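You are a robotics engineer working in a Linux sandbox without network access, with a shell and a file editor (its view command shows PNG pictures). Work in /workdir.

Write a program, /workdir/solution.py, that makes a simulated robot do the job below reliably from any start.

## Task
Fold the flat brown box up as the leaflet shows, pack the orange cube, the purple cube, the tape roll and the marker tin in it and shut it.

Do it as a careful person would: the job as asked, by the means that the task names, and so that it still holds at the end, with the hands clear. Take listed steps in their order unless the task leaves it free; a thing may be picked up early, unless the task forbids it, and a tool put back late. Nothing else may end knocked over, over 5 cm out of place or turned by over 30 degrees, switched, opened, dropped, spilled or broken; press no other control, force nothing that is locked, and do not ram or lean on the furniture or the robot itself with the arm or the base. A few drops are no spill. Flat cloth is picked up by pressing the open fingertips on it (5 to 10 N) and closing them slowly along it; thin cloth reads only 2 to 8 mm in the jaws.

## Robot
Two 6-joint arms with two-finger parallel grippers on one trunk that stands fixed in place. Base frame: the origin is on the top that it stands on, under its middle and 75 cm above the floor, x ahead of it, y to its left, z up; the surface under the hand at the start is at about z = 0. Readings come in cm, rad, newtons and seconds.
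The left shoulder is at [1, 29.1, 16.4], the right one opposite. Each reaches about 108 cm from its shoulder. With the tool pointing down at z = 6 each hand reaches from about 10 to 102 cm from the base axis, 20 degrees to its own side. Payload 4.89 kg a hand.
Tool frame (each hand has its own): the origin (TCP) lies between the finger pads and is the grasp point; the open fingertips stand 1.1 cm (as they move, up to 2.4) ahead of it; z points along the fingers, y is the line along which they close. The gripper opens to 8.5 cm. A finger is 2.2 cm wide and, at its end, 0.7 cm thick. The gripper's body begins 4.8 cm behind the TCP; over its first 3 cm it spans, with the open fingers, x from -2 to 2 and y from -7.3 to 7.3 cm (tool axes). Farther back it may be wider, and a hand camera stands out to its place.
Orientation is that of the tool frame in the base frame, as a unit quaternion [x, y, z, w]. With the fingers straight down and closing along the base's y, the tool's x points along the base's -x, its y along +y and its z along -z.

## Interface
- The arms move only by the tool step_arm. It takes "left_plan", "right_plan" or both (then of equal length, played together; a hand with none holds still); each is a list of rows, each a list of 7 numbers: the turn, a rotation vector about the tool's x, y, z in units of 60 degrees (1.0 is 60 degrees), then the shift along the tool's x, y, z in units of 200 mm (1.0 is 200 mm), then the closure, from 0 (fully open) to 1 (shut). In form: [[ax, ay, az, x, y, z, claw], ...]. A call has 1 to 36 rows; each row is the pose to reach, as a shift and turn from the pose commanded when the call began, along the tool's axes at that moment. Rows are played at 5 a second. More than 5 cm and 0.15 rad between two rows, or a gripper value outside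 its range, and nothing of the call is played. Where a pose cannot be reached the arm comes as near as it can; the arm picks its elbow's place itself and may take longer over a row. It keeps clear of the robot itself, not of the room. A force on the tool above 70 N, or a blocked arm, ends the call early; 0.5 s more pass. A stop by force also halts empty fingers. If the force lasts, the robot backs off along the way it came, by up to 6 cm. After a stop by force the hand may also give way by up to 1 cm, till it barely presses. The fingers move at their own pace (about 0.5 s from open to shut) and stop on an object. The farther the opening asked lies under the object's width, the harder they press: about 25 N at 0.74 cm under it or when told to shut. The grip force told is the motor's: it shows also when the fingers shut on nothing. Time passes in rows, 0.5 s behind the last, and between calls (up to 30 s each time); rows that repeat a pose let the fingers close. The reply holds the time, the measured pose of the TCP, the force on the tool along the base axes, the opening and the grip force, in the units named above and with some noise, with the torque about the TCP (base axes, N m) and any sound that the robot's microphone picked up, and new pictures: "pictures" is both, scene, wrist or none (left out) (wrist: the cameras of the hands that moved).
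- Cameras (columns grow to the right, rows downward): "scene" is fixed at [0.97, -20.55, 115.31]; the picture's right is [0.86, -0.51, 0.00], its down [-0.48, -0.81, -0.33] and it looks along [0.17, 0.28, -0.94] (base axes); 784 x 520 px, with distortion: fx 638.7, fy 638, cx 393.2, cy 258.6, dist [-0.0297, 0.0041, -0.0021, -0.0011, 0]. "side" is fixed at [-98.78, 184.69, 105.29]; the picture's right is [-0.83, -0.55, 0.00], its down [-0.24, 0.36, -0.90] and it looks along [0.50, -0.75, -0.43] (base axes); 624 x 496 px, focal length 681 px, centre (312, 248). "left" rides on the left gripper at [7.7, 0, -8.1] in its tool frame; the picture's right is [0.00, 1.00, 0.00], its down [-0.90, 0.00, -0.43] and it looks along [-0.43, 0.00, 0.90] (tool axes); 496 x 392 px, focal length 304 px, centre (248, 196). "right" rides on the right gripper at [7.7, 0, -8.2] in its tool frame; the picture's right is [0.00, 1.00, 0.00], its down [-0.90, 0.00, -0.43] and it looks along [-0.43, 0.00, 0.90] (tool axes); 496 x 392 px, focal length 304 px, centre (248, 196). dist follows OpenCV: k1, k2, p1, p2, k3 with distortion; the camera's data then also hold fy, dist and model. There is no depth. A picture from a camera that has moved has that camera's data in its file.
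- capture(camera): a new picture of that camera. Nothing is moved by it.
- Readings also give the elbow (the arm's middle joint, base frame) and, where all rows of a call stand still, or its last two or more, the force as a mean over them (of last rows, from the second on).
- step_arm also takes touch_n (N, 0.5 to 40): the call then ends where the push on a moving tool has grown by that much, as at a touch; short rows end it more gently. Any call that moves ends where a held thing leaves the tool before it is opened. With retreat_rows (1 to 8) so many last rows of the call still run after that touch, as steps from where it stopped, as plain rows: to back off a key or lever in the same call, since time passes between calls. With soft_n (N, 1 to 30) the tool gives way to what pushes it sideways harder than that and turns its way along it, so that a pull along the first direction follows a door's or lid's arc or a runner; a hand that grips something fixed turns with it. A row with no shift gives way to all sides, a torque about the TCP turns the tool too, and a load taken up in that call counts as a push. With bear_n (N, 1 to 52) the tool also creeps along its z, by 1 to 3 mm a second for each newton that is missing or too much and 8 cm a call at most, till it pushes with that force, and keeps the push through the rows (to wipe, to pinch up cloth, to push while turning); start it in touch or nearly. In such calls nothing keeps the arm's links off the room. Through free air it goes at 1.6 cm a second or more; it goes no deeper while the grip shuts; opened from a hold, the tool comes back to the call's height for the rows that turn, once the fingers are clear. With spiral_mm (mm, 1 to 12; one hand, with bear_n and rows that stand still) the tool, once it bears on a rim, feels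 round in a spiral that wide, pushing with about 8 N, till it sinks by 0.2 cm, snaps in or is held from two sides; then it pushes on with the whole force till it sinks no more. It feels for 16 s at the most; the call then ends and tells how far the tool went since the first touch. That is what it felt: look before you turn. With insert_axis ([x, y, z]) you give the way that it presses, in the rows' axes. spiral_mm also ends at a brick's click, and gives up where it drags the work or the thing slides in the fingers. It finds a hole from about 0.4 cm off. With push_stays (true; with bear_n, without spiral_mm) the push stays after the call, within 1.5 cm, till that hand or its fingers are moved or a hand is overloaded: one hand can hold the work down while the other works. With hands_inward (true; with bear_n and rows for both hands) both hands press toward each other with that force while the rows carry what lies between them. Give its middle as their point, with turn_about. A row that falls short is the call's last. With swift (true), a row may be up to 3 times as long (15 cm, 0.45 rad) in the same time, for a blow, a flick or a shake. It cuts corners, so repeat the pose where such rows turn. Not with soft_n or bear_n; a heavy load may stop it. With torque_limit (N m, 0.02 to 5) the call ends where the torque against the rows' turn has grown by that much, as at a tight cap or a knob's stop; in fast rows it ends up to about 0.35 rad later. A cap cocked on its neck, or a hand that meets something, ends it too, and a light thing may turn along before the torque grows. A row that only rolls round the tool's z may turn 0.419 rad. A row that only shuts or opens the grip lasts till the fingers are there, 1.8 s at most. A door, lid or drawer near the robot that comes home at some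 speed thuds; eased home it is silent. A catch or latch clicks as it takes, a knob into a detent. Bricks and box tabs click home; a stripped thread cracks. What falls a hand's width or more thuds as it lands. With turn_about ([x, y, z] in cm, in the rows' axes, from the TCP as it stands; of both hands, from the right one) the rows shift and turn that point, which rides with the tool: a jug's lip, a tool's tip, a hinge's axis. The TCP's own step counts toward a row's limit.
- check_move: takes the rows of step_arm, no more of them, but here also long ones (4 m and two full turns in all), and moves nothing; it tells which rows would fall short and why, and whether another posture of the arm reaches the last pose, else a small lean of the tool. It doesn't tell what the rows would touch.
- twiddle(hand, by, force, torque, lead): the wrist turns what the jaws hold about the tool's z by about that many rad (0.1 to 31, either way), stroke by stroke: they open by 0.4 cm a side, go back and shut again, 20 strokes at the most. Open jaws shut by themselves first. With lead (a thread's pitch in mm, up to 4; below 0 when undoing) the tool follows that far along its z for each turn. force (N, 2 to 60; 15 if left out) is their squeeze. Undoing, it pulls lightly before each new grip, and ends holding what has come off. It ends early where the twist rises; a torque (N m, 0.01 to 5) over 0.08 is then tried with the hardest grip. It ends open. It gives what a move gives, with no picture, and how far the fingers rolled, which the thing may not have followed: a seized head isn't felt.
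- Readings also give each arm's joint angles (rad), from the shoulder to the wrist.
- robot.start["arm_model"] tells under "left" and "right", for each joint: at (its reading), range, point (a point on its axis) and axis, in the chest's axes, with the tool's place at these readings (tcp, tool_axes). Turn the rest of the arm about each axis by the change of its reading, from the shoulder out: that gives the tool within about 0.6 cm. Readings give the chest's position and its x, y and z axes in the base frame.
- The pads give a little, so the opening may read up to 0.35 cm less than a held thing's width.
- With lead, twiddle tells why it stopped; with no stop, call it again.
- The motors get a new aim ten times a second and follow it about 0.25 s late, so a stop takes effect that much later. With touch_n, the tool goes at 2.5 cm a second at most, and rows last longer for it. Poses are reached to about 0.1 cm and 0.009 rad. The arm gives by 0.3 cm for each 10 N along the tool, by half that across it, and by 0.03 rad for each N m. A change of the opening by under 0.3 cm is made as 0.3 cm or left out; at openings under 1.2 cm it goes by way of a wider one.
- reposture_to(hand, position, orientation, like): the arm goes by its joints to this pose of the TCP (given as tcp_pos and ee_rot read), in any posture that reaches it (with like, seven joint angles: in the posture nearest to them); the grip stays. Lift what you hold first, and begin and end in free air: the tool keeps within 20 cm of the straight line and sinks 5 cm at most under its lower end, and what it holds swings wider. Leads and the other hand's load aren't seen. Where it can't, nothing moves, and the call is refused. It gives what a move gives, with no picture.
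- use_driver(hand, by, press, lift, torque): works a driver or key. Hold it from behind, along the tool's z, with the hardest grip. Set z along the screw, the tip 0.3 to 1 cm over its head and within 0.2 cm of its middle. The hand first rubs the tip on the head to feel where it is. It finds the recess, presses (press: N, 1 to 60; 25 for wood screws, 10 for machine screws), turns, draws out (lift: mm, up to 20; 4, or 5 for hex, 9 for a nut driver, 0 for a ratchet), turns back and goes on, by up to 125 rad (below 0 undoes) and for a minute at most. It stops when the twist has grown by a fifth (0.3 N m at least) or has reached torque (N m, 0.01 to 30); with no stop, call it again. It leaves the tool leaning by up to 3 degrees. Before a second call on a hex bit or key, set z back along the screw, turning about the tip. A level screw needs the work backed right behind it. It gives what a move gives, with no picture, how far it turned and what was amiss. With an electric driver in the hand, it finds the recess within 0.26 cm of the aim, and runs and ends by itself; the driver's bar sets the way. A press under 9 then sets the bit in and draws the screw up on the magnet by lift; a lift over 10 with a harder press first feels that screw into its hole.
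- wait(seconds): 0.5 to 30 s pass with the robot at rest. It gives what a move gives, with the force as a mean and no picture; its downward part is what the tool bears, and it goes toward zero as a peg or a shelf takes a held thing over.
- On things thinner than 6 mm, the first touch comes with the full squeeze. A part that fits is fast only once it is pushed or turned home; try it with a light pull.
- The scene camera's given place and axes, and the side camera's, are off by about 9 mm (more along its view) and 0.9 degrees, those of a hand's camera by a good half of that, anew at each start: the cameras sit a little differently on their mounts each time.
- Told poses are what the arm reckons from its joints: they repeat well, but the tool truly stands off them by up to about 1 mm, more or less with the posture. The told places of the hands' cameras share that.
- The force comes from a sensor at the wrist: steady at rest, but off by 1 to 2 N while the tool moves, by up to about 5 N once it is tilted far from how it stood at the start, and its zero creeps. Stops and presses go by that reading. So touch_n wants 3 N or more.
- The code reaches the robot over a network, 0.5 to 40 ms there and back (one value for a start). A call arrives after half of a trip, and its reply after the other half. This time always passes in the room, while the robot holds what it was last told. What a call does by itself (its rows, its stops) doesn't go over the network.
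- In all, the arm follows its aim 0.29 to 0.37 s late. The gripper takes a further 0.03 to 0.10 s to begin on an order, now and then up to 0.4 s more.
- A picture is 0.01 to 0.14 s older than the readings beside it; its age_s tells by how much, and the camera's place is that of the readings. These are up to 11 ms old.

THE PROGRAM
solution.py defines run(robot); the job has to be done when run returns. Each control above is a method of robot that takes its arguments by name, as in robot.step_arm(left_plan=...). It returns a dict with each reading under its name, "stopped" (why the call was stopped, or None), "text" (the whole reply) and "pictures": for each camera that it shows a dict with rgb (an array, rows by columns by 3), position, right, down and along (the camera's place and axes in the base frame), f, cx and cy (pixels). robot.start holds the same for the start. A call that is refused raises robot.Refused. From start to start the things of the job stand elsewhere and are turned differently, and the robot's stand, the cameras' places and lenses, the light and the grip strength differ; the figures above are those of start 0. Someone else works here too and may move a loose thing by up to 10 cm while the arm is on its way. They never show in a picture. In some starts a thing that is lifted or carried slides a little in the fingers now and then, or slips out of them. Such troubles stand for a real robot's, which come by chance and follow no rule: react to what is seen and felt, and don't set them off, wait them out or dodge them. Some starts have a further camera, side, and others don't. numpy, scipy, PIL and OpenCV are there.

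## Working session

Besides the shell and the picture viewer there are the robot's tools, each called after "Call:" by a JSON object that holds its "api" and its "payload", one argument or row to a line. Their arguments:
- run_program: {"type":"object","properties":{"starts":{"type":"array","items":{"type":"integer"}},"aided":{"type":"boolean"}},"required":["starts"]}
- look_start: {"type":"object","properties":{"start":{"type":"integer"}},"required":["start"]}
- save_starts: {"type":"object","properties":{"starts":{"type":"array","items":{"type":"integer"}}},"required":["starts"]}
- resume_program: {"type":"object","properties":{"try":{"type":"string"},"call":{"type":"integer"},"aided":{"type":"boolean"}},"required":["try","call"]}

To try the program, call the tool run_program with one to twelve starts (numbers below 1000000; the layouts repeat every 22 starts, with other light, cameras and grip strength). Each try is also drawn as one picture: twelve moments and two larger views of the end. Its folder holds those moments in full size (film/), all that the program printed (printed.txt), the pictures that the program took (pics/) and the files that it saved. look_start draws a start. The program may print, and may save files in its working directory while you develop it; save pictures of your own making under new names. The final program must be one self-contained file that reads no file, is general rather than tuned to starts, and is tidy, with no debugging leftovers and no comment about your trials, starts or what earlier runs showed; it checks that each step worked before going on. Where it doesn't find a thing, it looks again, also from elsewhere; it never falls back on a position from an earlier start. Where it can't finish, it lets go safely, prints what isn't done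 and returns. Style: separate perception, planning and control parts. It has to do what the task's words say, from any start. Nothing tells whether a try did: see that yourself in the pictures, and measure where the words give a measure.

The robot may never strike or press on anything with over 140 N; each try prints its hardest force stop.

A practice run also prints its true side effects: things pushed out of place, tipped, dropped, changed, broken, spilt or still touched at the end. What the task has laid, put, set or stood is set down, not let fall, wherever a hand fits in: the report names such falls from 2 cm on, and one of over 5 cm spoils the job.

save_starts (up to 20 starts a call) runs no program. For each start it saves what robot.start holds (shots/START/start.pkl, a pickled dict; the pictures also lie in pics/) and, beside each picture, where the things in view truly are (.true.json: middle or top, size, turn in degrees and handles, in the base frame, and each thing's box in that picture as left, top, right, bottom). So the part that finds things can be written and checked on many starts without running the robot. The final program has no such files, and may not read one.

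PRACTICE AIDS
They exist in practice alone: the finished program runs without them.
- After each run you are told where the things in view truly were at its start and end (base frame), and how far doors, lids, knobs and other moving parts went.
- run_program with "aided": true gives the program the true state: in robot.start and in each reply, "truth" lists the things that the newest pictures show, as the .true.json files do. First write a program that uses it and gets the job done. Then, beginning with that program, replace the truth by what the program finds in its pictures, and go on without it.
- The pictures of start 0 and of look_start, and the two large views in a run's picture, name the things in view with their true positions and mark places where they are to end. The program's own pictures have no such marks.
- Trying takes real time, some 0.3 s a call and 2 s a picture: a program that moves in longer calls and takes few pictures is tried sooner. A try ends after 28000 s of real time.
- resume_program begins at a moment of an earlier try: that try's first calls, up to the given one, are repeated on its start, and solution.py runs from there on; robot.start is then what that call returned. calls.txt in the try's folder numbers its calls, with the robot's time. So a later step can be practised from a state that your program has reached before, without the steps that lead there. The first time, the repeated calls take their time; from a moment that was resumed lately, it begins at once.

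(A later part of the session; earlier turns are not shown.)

```bash
cd /workdir && wc -l src/*.py && grep -n "footprints" src/*.py; tail -5 /tmp/mon.txt
```

```text
    19 src/00_head.py
   356 src/10_geometry.py
   287 src/20_perception.py
   118 src/30_motion.py
   664 src/40_strokes.py
   157 src/50_control.py
   105 src/55_eyes.py
   549 src/60_folder.py
   121 src/70_job.py
  2376 total
src/20_perception.py:284:    clear_of_robot = (GROUND[..., 0] > TABLE_REAR + 3) & (rod_distance(GROUND, footprints(9.0)) > 4.5)
0.18 0.81 0.97 2/130 17867
%CPU   RSS     TIME CMD
 0.4     0 00:01:16 [kdamond.0]
 0.3 17728 00:03:29 /process_api --firecracker-init --addr 0.0.0.0:2024 --max-ws-buffer-size 32768 --block-local-connect
```

```bash
cd /workdir && cat src/00_head.py src/10_geometry.py
```

```text
"""Fold the flat box as its leaflet shows, pack the four goods in it and shut it.

Parts: geometry, models, perception, planning, control, and the job's steps.
Lengths are in cm, forces in N, joint angles in rad and all other angles in degrees.
"""
import re
from collections import namedtuple
from contextlib import suppress
from dataclasses import dataclass, field, replace
from functools import lru_cache
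from itertools import product

import cv2
import numpy as np
from scipy import ndimage, optimize, sparse
from scipy.sparse.csgraph import dijkstra
from scipy.spatial.transform import Rotation


# ======================================================================================
# Geometry
# ======================================================================================
X, Y, Z = np.eye(3)
HANDS = ("left", "right")


class Failed(Exception):
    """A step of the job did not work."""


class FellShort(Failed):
    """The robot did not take a hand all the way to a pose."""


def other(hand):
    return HANDS[hand == "left"]


def unit(v):
    v = np.asarray(v, float)
    return v / np.linalg.norm(v, axis=-1, keepdims=True)


def wrap(deg, period=360.0):
    return (deg + period / 2) % period - period / 2


def heading(deg):
    return np.array([np.cos(np.radians(deg)), np.sin(np.radians(deg)), 0.0])


def turn(axis, deg):
    """Rotation matrix about a unit axis."""
    k = np.array([[0, -axis[2], axis[1]], [axis[2], 0, -axis[0]], [-axis[1], axis[0], 0]], float)
    a = np.radians(deg)
    return np.eye(3) + np.sin(a) * k + (1 - np.cos(a)) * k @ k


def pose(p=(0, 0, 0), R=np.eye(3)):
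    T = np.eye(4)
    T[:3, :3], T[:3, 3] = R, p
    return T


def planar(x, y, yaw):
    return pose((x, y, 0), turn(Z, yaw))


def yaw_of(T):
    return np.degrees(np.arctan2(T[1, 0], T[0, 0]))


def hinge(point, axis, deg):
    R = turn(axis, deg)
    return pose(point - R @ point, R)


def apply(T, points):
    return np.asarray(points, float) @ T[:3, :3].T + T[:3, 3]


def apply_all(Ts, points):
    """The points under each of several transforms."""
    return points @ np.swapaxes(Ts[..., :3, :3], -1, -2) + Ts[..., None, :3, 3]


def shifted(T, by):
    T = np.array(T)
    T[..., :3, 3] += by
    return T


def blend(A, B, share):
    """The pose that lies this share of the way from A to B."""
    spin = Rotation.from_matrix(A[:3, :3].T @ B[:3, :3]).as_rotvec()
    return pose(A[:3, 3] + share * (B - A)[:3, 3], A[:3, :3] @ Rotation.from_rotvec(share * spin).as_matrix())


def gap(A, B):
    """Distance (cm) and angle (rad) between two poses."""
    cos = (np.trace(A[:3, :3].T @ B[:3, :3]) - 1) / 2
    return np.linalg.norm((A - B)[:3, 3]), np.arccos(np.clip(cos, -1, 1))


def upright(facing, lean=0.0, toward=0.0):
    """Fingers down, the hand camera on the side `facing`, the wrist leaning to the side `toward`."""
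    return turn(heading(toward + 90), lean) @ turn(Z, facing) @ np.diag([1.0, -1.0, -1.0])


# ======================================================================================
# Models: the arms
# ======================================================================================
MIRROR = {"left": -1.0, "right": 1.0}
SHOULDER = {"left": np.array([6.0, 42.0, 16.4]), "right": np.array([6.0, -42.0, 16.4])}
UPPER_ARM, FOREARM, WRIST_LINK, TOOL_LENGTH = 42.5, 39.2, 10.0, 24.2
SHOULDER_OUT, ELBOW_IN, WRIST_OUT = 13.8, 13.1, 12.7
JOINT_LOW = np.array([-2.9, -1.6, 0.3, -1.1, 0.35, -3.03])
JOINT_HIGH = np.array([2.9, 1.9, 2.76, 4.7, 2.8, 3.03])
FULL_OPENING = 8.5


def opening(claw):
    return FULL_OPENING * (1 - claw)


def claw_for(width):
    return float(np.clip(1 - width / FULL_OPENING, 0, 1))


def tip_ahead(claw):
    """How far the fingertips stand ahead of the TCP."""
    return np.interp(claw, [0, 0.25, 0.5, 0.75, 1], [1.1, 1.7, 2.12, 2.33, 2.36])


def at_tip(point, R, claw=1.0, finger=0):
    """The TCP pose that puts the end of one finger (+1, -1), or the middle of both (0), at a point."""
    offset = [0, finger * (opening(claw) / 2 + 0.35), tip_ahead(claw)]
    return pose(np.asarray(point, float) - R @ offset, R)


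def joints_for(hand, poses):
    """Joint angles for TCP poses (elbow up, wrist not flipped); NaN where there are none."""
    s, side_step = MIRROR[hand], SHOULDER_OUT - ELBOW_IN + WRIST_OUT
    x, t = poses[..., :3, 0], poses[..., :3, 2]
    r = poses[..., :3, 3] - TOOL_LENGTH * t - SHOULDER[hand]
    dot = lambda a, b: (a * b).sum(-1)
    with np.errstate(invalid="ignore"):
        phi = np.arctan2(r[..., 1], r[..., 0]) - s * np.arcsin(side_step / np.hypot(r[..., 0], r[..., 1]))
        phi = (phi + np.pi) % (2 * np.pi) - np.pi
        u = np.stack([np.cos(phi), np.sin(phi), 0 * phi], -1)
        psi = np.arctan2(-dot(t, u), -t[..., 2])
        d = u * np.cos(psi)[..., None] - Z * np.sin(psi)[..., None]
        out, up = dot(r, u) - WRIST_LINK * np.cos(psi), r[..., 2] + WRIST_LINK * np.sin(psi)
        elbow = np.arccos((out ** 2 + up ** 2 - UPPER_ARM ** 2 - FOREARM ** 2) / (2 * UPPER_ARM * FOREARM))
        lift = np.arctan2(out, up) - np.arctan2(FOREARM * np.sin(elbow), UPPER_ARM + FOREARM * np.cos(elbow))
        bend = np.arccos(s * (t[..., 1] * u[..., 0] - t[..., 0] * u[..., 1]))
        roll = s * np.arctan2(dot(np.cross(-d, x), t), dot(-d, x))
    return np.stack([s * phi, lift, elbow, lift + elbow - psi, bend, roll], -1)


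def arm_frame(hand, q):
    """The vectors that the arm's links run along: shoulder point, up, the joints' common axis, upper
    arm, forearm, wrist link, and the tool's x, y and z."""
    s = MIRROR[hand]
    sin, cos = (lambda a: np.sin(a)[..., None]), (lambda a: np.cos(a)[..., None])
    phi, fore, psi = s * q[..., 0], q[..., 1] + q[..., 2], q[..., 1] + q[..., 2] - q[..., 3]
    u, a = X * cos(phi) + Y * sin(phi), s * (Y * cos(phi) - X * sin(phi))
    d = u * cos(psi) - Z * sin(psi)
    t = a * cos(q[..., 4]) - (u * sin(psi) + Z * cos(psi)) * sin(q[..., 4])
    x = -d * cos(q[..., 5]) - s * np.cross(t, d) * sin(q[..., 5])
    return np.stack([SHOULDER[hand] + 0 * u, Z + 0 * u, a, u * sin(q[..., 1]) + Z * cos(q[..., 1]),
                     u * sin(fore) + Z * cos(fore), d, x, np.cross(t, x), t], -2)


TCP_MIX = np.array([1, 0, SHOULDER_OUT - ELBOW_IN + WRIST_OUT, UPPER_ARM, FOREARM, WRIST_LINK, 0, 0, TOOL_LENGTH])


def tcp_for(hand, q):
    frame = arm_frame(hand, q)
    T = np.zeros(q.shape[:-1] + (4, 4))
    T[..., :3, :3], T[..., :3, 3], T[..., 3, 3] = np.swapaxes(frame[..., 6:, :], -1, -2), TCP_MIX @ frame, 1
    return T


@lru_cache(None)
def ball_model(claw):
    """The arm as balls: their middles as mixes of arm_frame's vectors, their radii and their parts."""
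    inner, wrist = SHOULDER_OUT - ELBOW_IN, TCP_MIX[2]
    balls = [("base", 7.0, 1, z, 0, 0, 0, 0, 0, 0, 0) for z in (-11, -5, 1)]
    balls += [("shoulder", 6.0, 1, 0, a, 0, 0, 0, 0, 0, 0) for a in (7, 11.5, 15.8)]
    balls += [("upper", 5.0, 1, 0, SHOULDER_OUT, h, 0, 0, 0, 0, 0) for h in np.linspace(6, 38, 8)]
    balls += [("elbow", 5.7, 1, 0, a, UPPER_ARM, 0, 0, 0, 0, 0) for a in (2.5, 8.5, 14.5)]
    balls += [("fore", 4.0, 1, 0, inner, UPPER_ARM, h, 0, 0, 0, 0) for h in np.linspace(5, FOREARM, 9)]
    balls += [("wrist", 4.1, 1, 0, inner + a, UPPER_ARM, FOREARM, 0, 0, 0, 0) for a in (-2, 2, 6, 10)]
    balls += [("wrist", 4.1, 1, 0, wrist, UPPER_ARM, FOREARM, d, 0, 0, 0) for d in (-1, 3, 7, 11)]
    balls += [("wrist", 4.1, 1, 0, wrist, UPPER_ARM, FOREARM, WRIST_LINK, 0, 0, t) for t in (-2, 4)]
    half, tip, knuckle = opening(claw) / 2, tip_ahead(claw), 6.0 - claw
    hand = [("hand", 3.9, 0, 0, z) for z in (-16.5, -13.3, -10.3)]
    hand += [("hand", 1.9, 8.2, 0, -9.2), ("hand", 1.0, 5.5, 0, -10.5), ("hand", 1.9, -3.7, 0, -9.2),
             ("hand", 2.0, 0, 0, -6.6)]
    for s in (1, -1):
        hand += [("hand", 1.8, 0, s * knuckle, -6.6), ("hand", 2.0, 0, s * 2.8, -6.6),
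                 ("hand", 1.6, 0, s * (half + 1.8 + knuckle) / 2, (tip - 11.8) / 2),
                 ("link", 1.6, 0, s * (half + 1.6), tip - 5.2),
                 ("pad", 1.1, 0, s * (half + 0.5), tip - 2.9), ("pad", 1.0, 0, s * (half + 0.4), tip - 1.0)]
    balls += [(part, r, *TCP_MIX[:6], x, y, TOOL_LENGTH + z) for part, r, x, y, z in hand]
    return np.array([b[2:] for b in balls], float), np.array([b[1] for b in balls]), np.array([b[0] for b in balls])


RADII, PARTS = ball_model(0.0)[1:]
HEAVY = np.isin(PARTS, ("base", "shoulder", "upper"))
GRIPPER = np.isin(PARTS, ("hand", "link", "pad"))
GUARD = RADII + 2.0 * HEAVY + 0.5 * np.isin(PARTS, ("upper", "wrist"))  # what the robot keeps from its own links
GIRTH = RADII + 1.8 * (PARTS == "fore")  # what the furniture has to keep from them
BULK = GIRTH + 2.7 * HEAVY  # and the box


def balls_of(hand, q, claw):
    return ball_model(round(float(claw), 2))[0] @ arm_frame(hand, q)


def gripper_balls(poses, claw):
    return apply_all(poses, ball_model(round(float(claw), 2))[0][GRIPPER, 6:] - TOOL_LENGTH * Z)


def ball_gaps(A, ra, B, rb):
    """The least gap between two sets of balls; leading axes broadcast."""
    A, B = A.astype(np.float32), B.astype(np.float32)
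    gaps = A @ np.swapaxes(-2 * B, -1, -2)
    gaps += (A * A).sum(-1)[..., :, None]
    gaps += (B * B).sum(-1)[..., None, :] + 0.01
    np.sqrt(gaps, out=gaps)
    gaps -= (ra[:, None] + rb).astype(np.float32)
    return gaps.min((-1, -2))


POST = [((-0.5, 0, 0), (-0.5, 0, 1), 5.4), ((-9, 0, 9), (2.5, 0, 9), 3.0), ((0, 0, 10), (-24, 0, 100), 2.6)]
POST_FOOTPRINT = [POST[0], ((-9, 0, 0.5), (2.5, 0, 0.5), 3.0)]
FEET = {hand: SHOULDER[hand] + np.outer([-11, -5, 1], Z) for hand in HANDS}
TABLE_REAR = -5.0  # the table reaches at least as far back as the post's foot


def arm_feet(radius):
    return [(foot[0] - 9 * Z, foot[2], radius) for foot in FEET.values()]


def rod_distance(points, rods):
    """Distance to the nearest of some round rods (two ends and a radius each)."""
    distances = []
    for a, b, radius in rods:
        offset, axis = points - np.array(a), np.subtract(b, a)
        offset = offset - np.clip(offset @ axis / (axis @ axis), 0, 1)[..., None] * axis
        distances.append(np.sqrt(np.einsum("...i,...i", offset, offset)) - radius)
    return np.min(distances, axis=0)


# ======================================================================================
# Models: the box, in its own frame (x to its right, y toward the lid, z up from the table)
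# ======================================================================================
CARD = 0.3


def mirrored(half):
    return list(half) + [(-x, y) for x, y in reversed(half)]


def box_panels():
    """Each panel's parent, a point on its crease, the crease's axis and its outline when flat."""
    panels = {
        "floor": (None, (0, 0), X, mirrored([(9.4, -9.9), (9.4, 9.9)])),
        "front": ("floor", (0, -9.9), -X, mirrored([(9.4, -14.9), (9.4, -9.9)])),
        "rim": ("front", (0, -14.9), -X, mirrored([(9.05, -15.55), (9.05, -14.9)])),
        "inner": ("rim", (0, -15.55), -X, mirrored([(8.8, -20.35), (9.05, -15.55)])),
        "back": ("floor", (0, 9.9), X, mirrored([(9.25, 9.9), (9.25, 15.0)])),
        "lid": ("back", (0, 15.0), X, mirrored([(8.85, 15.0), (8.85, 33.7)])),
        "flap": ("lid", (0, 33.7), X, mirrored([(8.4, 33.7), (7.35, 37.75)])),
    }
    for s, name in ((1, "right"), (-1, "left")):
        flip = lambda points, sy=1: [(s * x, sy * y) for x, y in points]
        ear = [(9.65, 9.55), (14.25, 9.55), (14.25, 13.6), (13.3, 15.4), (9.65, 15.4)]
        wing = [(8.85, 15.3), (10.05, 15.8), (11.05, 16.8), (12.05, 18.3), (12.9, 20.0), (12.9, 31.1), (8.85, 32.8)]
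        panels[name + " side"] = ("floor", (9.4 * s, 0), -s * Y, flip([(9.4, -9.7), (14.4, -9.7), (14.4, 9.7), (9.4, 9.7)]))
        panels[name + " front ear"] = (name + " side", (0, -9.55), -X, flip(ear, -1))
        panels[name + " back ear"] = (name + " side", (0, 9.55), X, flip(ear))
        panels[name + " wing"] = ("lid", (8.85 * s, 0), -s * Y, flip(wing))
    return {name: Panel(parent, np.array([*point, CARD / 2]), axis, np.array(outline))
            for name, (parent, point, axis, outline) in panels.items()}


Panel = namedtuple("Panel", "parent point axis outline")
PANELS = box_panels()
SIDES, EARS, WINGS = ([name for name in PANELS if name.endswith(kind)] for kind in ("side", "ear", "wing"))


def panel_frame(name, angles):
    """The transform from the flat blank to where this panel is with the creases at these angles."""
    panel = PANELS[name]
    if panel.parent is None:
        return np.eye(4)
    return panel_frame(panel.parent, angles) @ hinge(panel.point, panel.axis, angles.get(name, 0.0))


def raised_blocks(angles):
    """The panels that are off the table, as blocks: (pose of the middle, half sizes)."""
    blocks = {}
    for name, panel in PANELS.items():
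        low, high, frame = panel.outline.min(0), panel.outline.max(0), panel_frame(name, angles)
        if not np.allclose(frame, np.eye(4), atol=0.1):
            blocks[name] = frame @ pose([*(low + high) / 2, CARD / 2]), np.array([*(high - low) / 2, CARD / 2])
    return blocks


def edge_points(outline, spacing, z):
    """Points along a closed outline."""
    corners = np.column_stack([outline, np.full(len(outline), z)])
    return np.concatenate([np.linspace(a, b, int(np.linalg.norm(b - a) / spacing) + 1, endpoint=False)
                           for a, b in zip(corners, np.roll(corners, -1, 0))])


def box_points(angles):
    return np.concatenate([apply(panel_frame(name, angles), edge_points(panel.outline, 1.2, CARD / 2))
                           for name, panel in PANELS.items()])


def block_distance(points, block):
    T, half = block
    over = np.abs((points - T[..., None, :3, 3]) @ T[..., :3, :3]) - half
    outside = np.maximum(over, 0)
    return np.sqrt(np.einsum("...i,...i", outside, outside)) + np.minimum(over.max(-1), 0)


def blocks_distance(points, blocks):
    distance = np.full(points.shape[:-1], 99.0)
    for block in blocks:
        distance = np.minimum(distance, block_distance(points, block))
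    return distance


# The leaflet's stand, in its own frame: x from the middle of its foot away from the reader.
LEAFLET_WIDTH, LEAFLET_DEPTH, LEAFLET_HEIGHT = 42.0, 19.3, 26.5
LEAFLET_UP, LEAFLET_FACE = turn(Y, 30) @ Z, turn(Y, 30) @ -X
LEAFLET_SOLID = np.concatenate([edge_points(np.array([(x0, -22.5), (x0, 22.5), (x1, 22.5), (x1, -22.5)]), 4.0, z)
                                for z, x0, x1 in ((0, -1.0, 20.3), (27.5, 14.5, 20.3))])
TRAY_SIZE, TRAY_RIM = np.array([21.0, 24.0]), 1.3
GOODS_LEVEL = 0.35  # the height of the tray's floor and of the box's

# A good's frame has its origin under its middle. `period` is the turn after which it looks the same.
Good = namedtuple("Good", "width height radius period")
GOODS = {"orange cube": Good(3.4, 3.4, 2.3, 90), "purple cube": Good(3.4, 3.4, 2.3, 90),
         "tape roll": Good(5.0, 1.9, 2.6, 30), "marker tin": Good(4.9, 2.9, 2.5, 30)}


def leaflet_distance(points, leaflet):
    local = (points - leaflet[:3, 3]) @ leaflet[:3, :3]
    section = np.maximum.reduce([local @ LEAFLET_FACE, -local[..., 0], local[..., 0] - LEAFLET_DEPTH,
                                 local[..., 2] - LEAFLET_HEIGHT])
    beside = np.abs(local[..., 1]) - LEAFLET_WIDTH / 2
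    return np.hypot(np.maximum(section, 0), np.maximum(beside, 0)) + np.minimum(np.maximum(section, beside), 0)


def tray_distance(points, tray):
    """Distance to the tray's rim."""
    local = np.abs((points - tray[:3, 3]) @ tray[:3, :3])
    aside = np.abs((local[..., :2] - TRAY_SIZE / 2 + 0.3).max(-1)) - 0.3
    return np.hypot(np.maximum(aside, 0), np.maximum(local[..., 2] - TRAY_RIM, 0))


def goods_distance(points, goods):
    """Distance to the nearest of some goods, given as their poses by name."""
    distance = np.full(points.shape[:-1], 99.0)
    for name, T in goods.items():
        offset = points - T[:3, 3]
        aside, above = np.hypot(offset[..., 0], offset[..., 1]) - GOODS[name].radius, offset[..., 2] - GOODS[name].height
        distance = np.minimum(distance, np.where(above > 0, np.hypot(np.maximum(aside, 0), above), aside))
    return distance
```

```bash
cd /workdir && cat src/20_perception.py
```

```text
# ======================================================================================
# Perception: pictures
# ======================================================================================
POST_BALLS = np.concatenate([np.linspace([*a, radius], [*b, radius], 2 + int(np.linalg.norm(np.subtract(b, a)) / 2.5))
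                             for a, b, radius in POST])


def hidden_by(eye, points, balls, radii):
    """Which points lie behind some ball as seen from each eye."""
    rays, offsets = points - eye[..., None, :], balls - eye[..., None, :]
    lengths = np.linalg.norm(rays, axis=-1)[..., None]
    along = rays @ np.swapaxes(offsets, -1, -2) / lengths
    aside = (offsets ** 2).sum(-1)[..., None, :] - along ** 2
    return ((aside < radii ** 2) & (along > 2.5) & (along < lengths)).any(-1)


def grown(mask, pixels):
    """A mask grown, or shrunk, by so many pixels."""
    disc = cv2.getStructuringElement(cv2.MORPH_ELLIPSE, (2 * abs(pixels) + 1,) * 2)
    return (cv2.dilate if pixels > 0 else cv2.erode)(mask.astype(np.uint8), disc) > 0


class Sight:
    """A picture from a hand's camera: its pose, its colours against the table's, and what the robot hides."""

    def __init__(self, hand, picture, mount, arm_balls, neutral=None):
        self.hand, rgb = hand, picture["rgb"]
        self.pose = pose(picture["position"], np.column_stack([picture[k] for k in ("right", "down", "along")])) @ mount
        self.f, self.centre = picture["f"], np.array([picture["cx"], picture["cy"]], np.float32)
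        if picture.get("dist") is not None:
            lens = lambda fy: np.array([[self.f, 0, self.centre[0]], [0, fy, self.centre[1]], [0, 0, 1]])
            rgb = cv2.undistort(rgb, lens(picture["fy"]), np.array(picture["dist"], float), None, lens(self.f))
        self.hidden = self.robot_mask(rgb.shape[:2], arm_balls)
        red, green, blue = np.moveaxis(np.log(cv2.GaussianBlur(rgb.astype(np.float32), (0, 0), 0.8) + 4), -1, 0)
        light, tints = (red + green + blue) / 3, np.array([red - blue, green - (red + blue) / 2])
        white = np.percentile(light[~self.hidden], 85)
        self.neutral = np.median(tints[:, ~self.hidden & (light > white - 0.1)], 1) if neutral is None else neutral
        self.light, (self.warmth, self.greenness) = light - white, tints - self.neutral[:, None, None]

    def robot_mask(self, shape, arm_balls):
        rows, columns = np.mgrid[1.5:shape[0]:4, 1.5:shape[1]:4]
        rays = np.stack([columns - self.centre[0], rows - self.centre[1], self.f + 0 * rows], -1).reshape(-1, 3)
        balls = np.concatenate([*arm_balls, POST_BALLS[:, :3]])
        radii = np.concatenate([RADII + 0.3 + 0.7 * ~GRIPPER] * len(arm_balls) + [POST_BALLS[:, 3] + 1.0])
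        mask = hidden_by(self.pose[:3, 3], apply(self.pose, rays), balls, radii).reshape(rows.shape)
        return grown(cv2.resize(mask.astype(np.uint8), shape[::-1], interpolation=cv2.INTER_NEAREST), 4)

    def local(self, points):
        return (points - self.pose[:3, 3]) @ self.pose[:3, :3]

    def pixels(self, local):
        return local[..., :2] * (self.f / np.maximum(local[..., 2:], 0.5)) + self.centre

    def read(self, image, pixels):
        """The image's values at some pixels; zero beyond its border."""
        padded, at = np.pad(image, 1), np.clip(pixels + 1.5, 0, np.add(image.shape[::-1], 1)).astype(int)
        return padded[at[..., 1], at[..., 0]]

    def shadow(self, solids):
        """The mask that some convex solids cover, each given by points on its edges."""
        mask = np.zeros(self.hidden.shape, np.uint8)
        for points in map(self.local, solids):
            points = points[points[:, 2] > 2]
            if len(points) > 2:
                cv2.fillConvexPoly(mask, cv2.convexHull((4 * self.pixels(points)).round().astype(np.int32)), 1, shift=2)
        return mask > 0

    def evidence(self, mask, unknown=False):
        """+1 where the mask holds, -1 where it does not, and 0 where that cannot be seen."""
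        return (2 * mask.astype(np.float32) - 1) * ~(self.hidden | unknown)


# ======================================================================================
# Perception: finding things by their colours
# ======================================================================================
# A pattern is a set of points on and around a thing, each with a sign: whether its colour shows there.
# A perfect match counts 1; `least` is what a match must count.
Pattern = namedtuple("Pattern", "points signs colour least")


def ring(radii, z, count, square=False):
    """Points on an ellipse or a rectangle."""
    around = np.array([heading(deg)[:2] for deg in np.linspace(0, 360, count, endpoint=False)])
    around = np.clip(around * 1.5, -1, 1) if square else around
    return np.column_stack([around * radii, np.full(count, z)])


def pattern(on, off, colour, least, share=0.5):
    """`share` is the weight of the points on the thing."""
    on, off = np.concatenate(on), np.concatenate(off)
    signs = np.repeat([share / len(on), (share - 1) / len(off)], [len(on), len(off)])
    return Pattern(np.concatenate([on, off]), signs, colour, least)


def leaflet_pattern():
    """The leaflet's four pictures in full brown."""
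    board = np.array([-Y, LEAFLET_UP, LEAFLET_FACE])
    prints = [(-9.8, 4.7, 5.2, 3.3), (10.5, 4.5, 3.8, 3.7), (-15.1, 21.6, 4.0, 1.5), (15.6, 14.3, 4.0, 2.1)]
    rings = lambda wider: [(ring(np.add(half, wider), 0, 12) + [u, v, 0]) @ board for u, v, *half in prints]
    return pattern(rings(-1.0), rings(1.2), lambda sight: sight.warmth > 0.3, 0.5)


def cube_pattern(colour):
    return pattern([ring(1.55, 3.4, 24, True)], [ring(1.0, 3.4, 16, True), ring(2.2, 3.4, 8, True)], colour, 0.5)


def plain_and_pale(sight):
    """Where a sight shows an even, pale surface. Fine print is overlooked."""
    light = cv2.morphologyEx(sight.light, cv2.MORPH_CLOSE, np.ones((7, 7), np.uint8))
    edges = np.hypot(*np.gradient(light)) + 0.5 * np.hypot(*np.gradient(sight.warmth)) > 0.037
    return ~grown(edges, 1) & (sight.light > -0.7) & (np.abs(sight.warmth) < 0.2)


PATTERNS = {
    "leaflet": leaflet_pattern(),
    "tray": pattern([ring(TRAY_SIZE / 2 - 1.2, 0.8, 36, True)], [ring(TRAY_SIZE / 2 + 1.5, 0.8, 36, True)],
                    lambda sight: (sight.warmth < -0.12) & (sight.light < -0.4), 0.6),
    "orange cube": cube_pattern(lambda sight: sight.warmth - 2 * sight.greenness > 0.75),
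    "purple cube": cube_pattern(lambda sight: (sight.greenness < -0.17) & (sight.warmth < 0.1)),
    "tape roll": pattern([ring(2.1, 1.9, 16), ring(1.8, 1.9, 16)], [ring(1.1, 1.9, 16), ring(3.0, 1.9, 16)],
                         lambda sight: sight.warmth < -0.6, 0.48, 0.68),
    "marker tin": pattern([ring(2.1, 2.9, 16), ring(1.4, 2.9, 16)], [ring(2.9, 2.9, 16), ring(3.4, 2.9, 16)],
                          lambda sight: (sight.light > -1.4) & (np.abs(sight.warmth) < 0.17), 0.74),
    "marker tin on the table": pattern([ring(1.8, 2.9, 16), ring(1.0, 2.9, 16)], [ring(2.45, 2.9, 24)], plain_and_pale, 0.73),
}


def lattice_scores(sights, images, points, signs, frame, axes):
    """How well signed points agree with the sights' evidence in each pose of a lattice (x, y, yaw) about a frame."""
    offsets = np.stack(np.meshgrid(axes[0], axes[1], [0], indexing="ij"), -1).reshape(-1, 1, 3)
    scores = np.zeros((len(offsets), len(axes[2])))
    for (sight, image), (k, yaw) in product(zip(sights, images), enumerate(axes[2])):
        turned = sight.local(apply(frame, points @ turn(Z, yaw).T)).astype(np.float32)
        scores[:, k] += sight.read(image, sight.pixels(turned + (offsets @ sight.pose[:3, :3]).astype(np.float32))) @ signs
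    return scores.reshape([len(axis) for axis in axes])


def best_poses(sights, images, points, signs, frame, spans, steps, count=1):
    """The poses at the highest peaks of those scores."""
    axes = [step * np.arange(-(span // step), span // step + 1) for span, step in zip(spans, steps)]
    scores = lattice_scores(sights, images, points, signs, frame, axes)
    peaks = np.argwhere(scores == ndimage.maximum_filter(scores, 5))
    peaks = peaks[np.argsort(-scores[tuple(peaks.T)], kind="stable")[:count]]
    return [shifted(frame, [axes[0][i], axes[1][j], 0]) @ planar(0, 0, axes[2][k]) for i, j, k in peaks]


def find_pattern(sights, name, frame, spans, steps):
    """The pose of a thing near a frame, judged by the sights that show that place; None if it is not there."""
    points, signs, colour, least = PATTERNS[name]
    images, best = [sight.evidence(colour(sight)) for sight in sights], (None, least)
    soft = lambda cm: [cv2.GaussianBlur(image, (0, 0), cm * sight.f / sight.pose[2, 3]) for sight, image in zip(sights, images)]
    for rough in best_poses(sights, soft(steps[0] / 4), points, signs, frame, spans, steps, 3):
        fine = best_poses(sights, soft(steps[0] / 4), points, signs, rough, np.minimum(spans, steps), np.divide(steps, 5))[0]
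        values = np.array([sight.read(image, sight.pixels(sight.local(apply(fine, points)))) for sight, image in zip(sights, images)])
        seen = np.abs(values) @ np.abs(signs)
        match = (values @ signs)[seen > 0.6].sum() / max(seen[seen > 0.6].sum(), 0.8)
        best = max(best, (fine, match), key=lambda entry: entry[1])
    print('   pattern', name, round(best[1], 2))
    return best[0]


# ======================================================================================
# Perception: the box, by its outline against the table
# ======================================================================================
SLABS = {name: np.concatenate([edge_points(panel.outline, 3.0, z) for z in (0, CARD)]) for name, panel in PANELS.items()}
Outline = namedtuple("Outline", "sight evidence distance")
Fit = namedtuple("Fit", "box angles mounts agreement length overlap")


def lineage(name):
    return [name] + lineage(PANELS[name].parent) if name else []


def card_outline(sight, leaflet):
    """Where a sight shows card, and each pixel's signed distance from the card's edge."""
    card = grown(grown(sight.warmth > 0.17, 1), -1)
    unknown = sight.hidden | (sight.shadow([apply(leaflet, LEAFLET_SOLID)]) if leaflet is not None else False)
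    card = card[tuple(ndimage.distance_transform_edt(unknown, return_distances=False, return_indices=True))]
    depth = lambda mask: np.clip(cv2.distanceTransform(mask.astype(np.uint8), cv2.DIST_L2, 5) - 0.5, 0, 300)
    return Outline(sight, sight.evidence(card, unknown), cv2.GaussianBlur(depth(~card) - depth(card), (0, 0), 1.0))


def rim_misfits(outline, slabs):
    """Points on the model's outline in a sight: their places, their panels' numbers, the normals of the planes
    that graze them from the camera, how far they lie outside the card that is seen, and a pixel's size there."""
    sight, edges = outline.sight, [np.zeros((0, 7))]
    for number, corners in enumerate(map(sight.local, slabs)):
        corners = corners[corners[:, 2] > 2]
        if len(corners) > 2:
            hull = corners[cv2.convexHull(sight.pixels(corners).astype(np.float32), returnPoints=False)[:, 0]]
            edges.append(np.column_stack([hull, np.roll(hull, -1, 0) - hull, np.full(len(hull), number)]))
    starts, sides, panels = np.split(np.concatenate(edges), [3, 6], 1)
    planes, counts = np.cross(sides, starts), (np.linalg.norm(sides, axis=1) / 0.5).round().astype(int)
    planes /= np.linalg.norm(planes[:, :2], axis=1, keepdims=True) + 1e-9
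    edge = np.repeat(np.arange(len(starts)), counts)
    points = starts[edge] + sides[edge] * ((np.arange(len(edge)) - (np.cumsum(counts) - counts)[edge] + 0.5) / counts[edge])[:, None]
    kept = np.ones(len(edge), bool)
    for probes, depth in ((points, 0.03), (points + 0.5 * planes[edge] * [1, 1, 0], 0.0)):
        kept &= sight.read(outline.evidence, sight.pixels(probes)) != 0
        kept &= (np.maximum.reduceat(probes @ planes.T, np.unique(panels, return_index=True)[1], 1) > -depth).all(1)
    points, edge, scale = points[kept], edge[kept], points[kept, 2] / sight.f
    misfits = ndimage.map_coordinates(outline.distance, sight.pixels(points).T[::-1], order=1, mode="nearest") * scale
    return apply(sight.pose, points), panels[edge, 0].astype(int), planes[edge] @ sight.pose[:3, :3].T, misfits, scale


def fit_box(outlines, box, angles, spreads, sway=10.0, loose_mounts=False):
    """Fits the box's outline to what is seen. Its pose may change by about `sway`, the creases in `spreads` by
    about so many degrees, and the hand cameras' mounts if they are loose. The card's edge may seem a little off."""
    names, told = list(spreads), [outline.sight.pose for outline in outlines]
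    carried = np.array([[name in lineage(panel) for name in names] for panel in PANELS], float)
    priors = np.array([sway, sway, 3 * sway, 0.7, *spreads.values()] + [0.5 if loose_mounts else 1e-6] * 12)
    x, rad = np.zeros(len(priors)), np.pi / 180
    for reach in (3.0, 3.0, 2.0, 1.5, 1.0, 0.7, 0.5, 0.4, 0.3, 0.25, 0.2, 0.2, 0.2):
        placed = shifted(box, [*x[:2], 0]) @ planar(0, 0, x[2])
        bent = {**angles, **{name: angles[name] + change for name, change in zip(names, x[4:])}}
        mounts = {hand: pose(m[:3], Rotation.from_rotvec(rad * m[3:]).as_matrix()) for hand, m in zip(HANDS, x[-12:].reshape(2, 6))}
        frames = {name: placed @ panel_frame(name, bent) for name in PANELS}
        slabs, rows, misfits = [apply(frames[name], SLABS[name]) for name in PANELS], [], []
        for outline, start in zip(outlines, told):
            eye = outline.sight.pose = start @ mounts[outline.sight.hand]
            points, panels, normals, misfit, scale = rim_misfits(outline, slabs)
            about = lambda point: rad * np.cross(points - point, normals)
            creases = [about(apply(frames[name], PANELS[name].point)) @ frames[name][:3, :3] @ PANELS[name].axis for name in names]
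            camera = -np.column_stack([normals @ eye[:3, :3], about(eye[:3, 3]) @ eye[:3, :3]])
            rows.append(np.column_stack([normals[:, :2], about(placed[:3, 3])[:, 2], scale,
                                         np.reshape(creases, (len(names), len(points))).T * carried[panels],
                                         *(camera * (outline.sight.hand == hand) for hand in HANDS)]))
            misfits.append(misfit + scale * x[3])
        rows, misfits = np.concatenate(rows), np.concatenate(misfits)
        weighted = rows.T / (1 + (misfits / reach) ** 2) ** 2 / max(0.3, reach) ** 2
        x -= np.linalg.solve(weighted @ rows + np.diag(priors ** -2), weighted @ misfits + x / priors ** 2)
    overlap = sum(outline.evidence[outline.sight.shadow(slabs)].sum() for outline in outlines)
    for outline, start in zip(outlines, told):
        outline.sight.pose = start
    card = sum((outline.evidence > 0).sum() for outline in outlines)
    return Fit(placed, bent, mounts, (np.abs(misfits) < 0.35).sum() / max(len(misfits), 1), len(misfits) / 2, overlap / max(card, 1))


def box_candidates(outlines, angles, frame, spans, count):
    """Poses near a frame in which the box would cover much of the card that is seen."""
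    points = np.concatenate([apply(panel_frame(name, angles), edge_points(middle + share * (panel.outline - middle), 5.0, CARD))
                             for name, panel in PANELS.items() for middle in [panel.outline.mean(0)]
                             for share in ((0.85, 0.4) if name in ("floor", "lid") else (0.6,))])
    return best_poses([outline.sight for outline in outlines], [outline.evidence for outline in outlines],
                      points, np.ones(len(points)), frame, spans, (2, 2, 8), count)


# ======================================================================================
# Perception: whatever else stands on the table
# ======================================================================================
class Clutter:
    """A map of the table's taken cells. What stands on them counts as `height` tall."""
    XS, YS = np.arange(-20.0, 100), np.arange(-110.0, 110)

    def __init__(self, taken, height):
        self.height, self.distances = height, np.minimum(ndimage.distance_transform_edt(~taken), 99.0) - 0.5

    def cleared(self, middle, radius):
        """The map with the cells round a place left free."""
        return Clutter((self.distances < 0) & (np.linalg.norm(GROUND - middle, axis=-1) > radius), self.height)

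    def distance(self, points):
        cells = np.moveaxis(points[..., :2] - [self.XS[0], self.YS[0]], -1, 0).reshape(2, -1)
        aside = ndimage.map_coordinates(self.distances, cells, order=1, mode="nearest").reshape(points.shape[:-1])
        above = points[..., 2] - self.height
        return np.where(above > 0, np.hypot(np.maximum(aside, 0), above), aside)


GROUND = np.stack(np.meshgrid(Clutter.XS, Clutter.YS, [0.0], indexing="ij"), -1)[:, :, 0]


def find_clutter(sights, known):
    """Maps the places that sharp edges enclose in most sights of them. `known` are solids that explain theirs."""
    taken, seen = np.zeros((2, *GROUND.shape[:2]))
    for sight in sights:
        light = cv2.GaussianBlur(np.maximum(sight.light, -1.5), (0, 0), 1.2)
        unknown = sight.hidden | grown(sight.shadow(known), 9)
        tape = grown((sight.warmth < -0.6) & (sight.light > -1.2), 7)
        things = ((np.hypot(*np.gradient(light)) > 0.035) | (light < -1.3)) & ~unknown & ~tape
        things = ndimage.binary_fill_holes(grown(things, 5))
        local = sight.local(GROUND)
        weight = sight.read(~unknown, sight.pixels(local)) * (sight.pose[2, 3] / np.linalg.norm(local, axis=-1)) ** 4
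        taken, seen = taken + weight * sight.read(things, sight.pixels(local)), seen + weight
    clear_of_robot = (GROUND[..., 0] > TABLE_REAR + 3) & (rod_distance(GROUND, footprints(9.0)) > 4.5)
    return Clutter((taken > 0.6 * seen) & (seen > 0.05) & clear_of_robot, 9.0)
```

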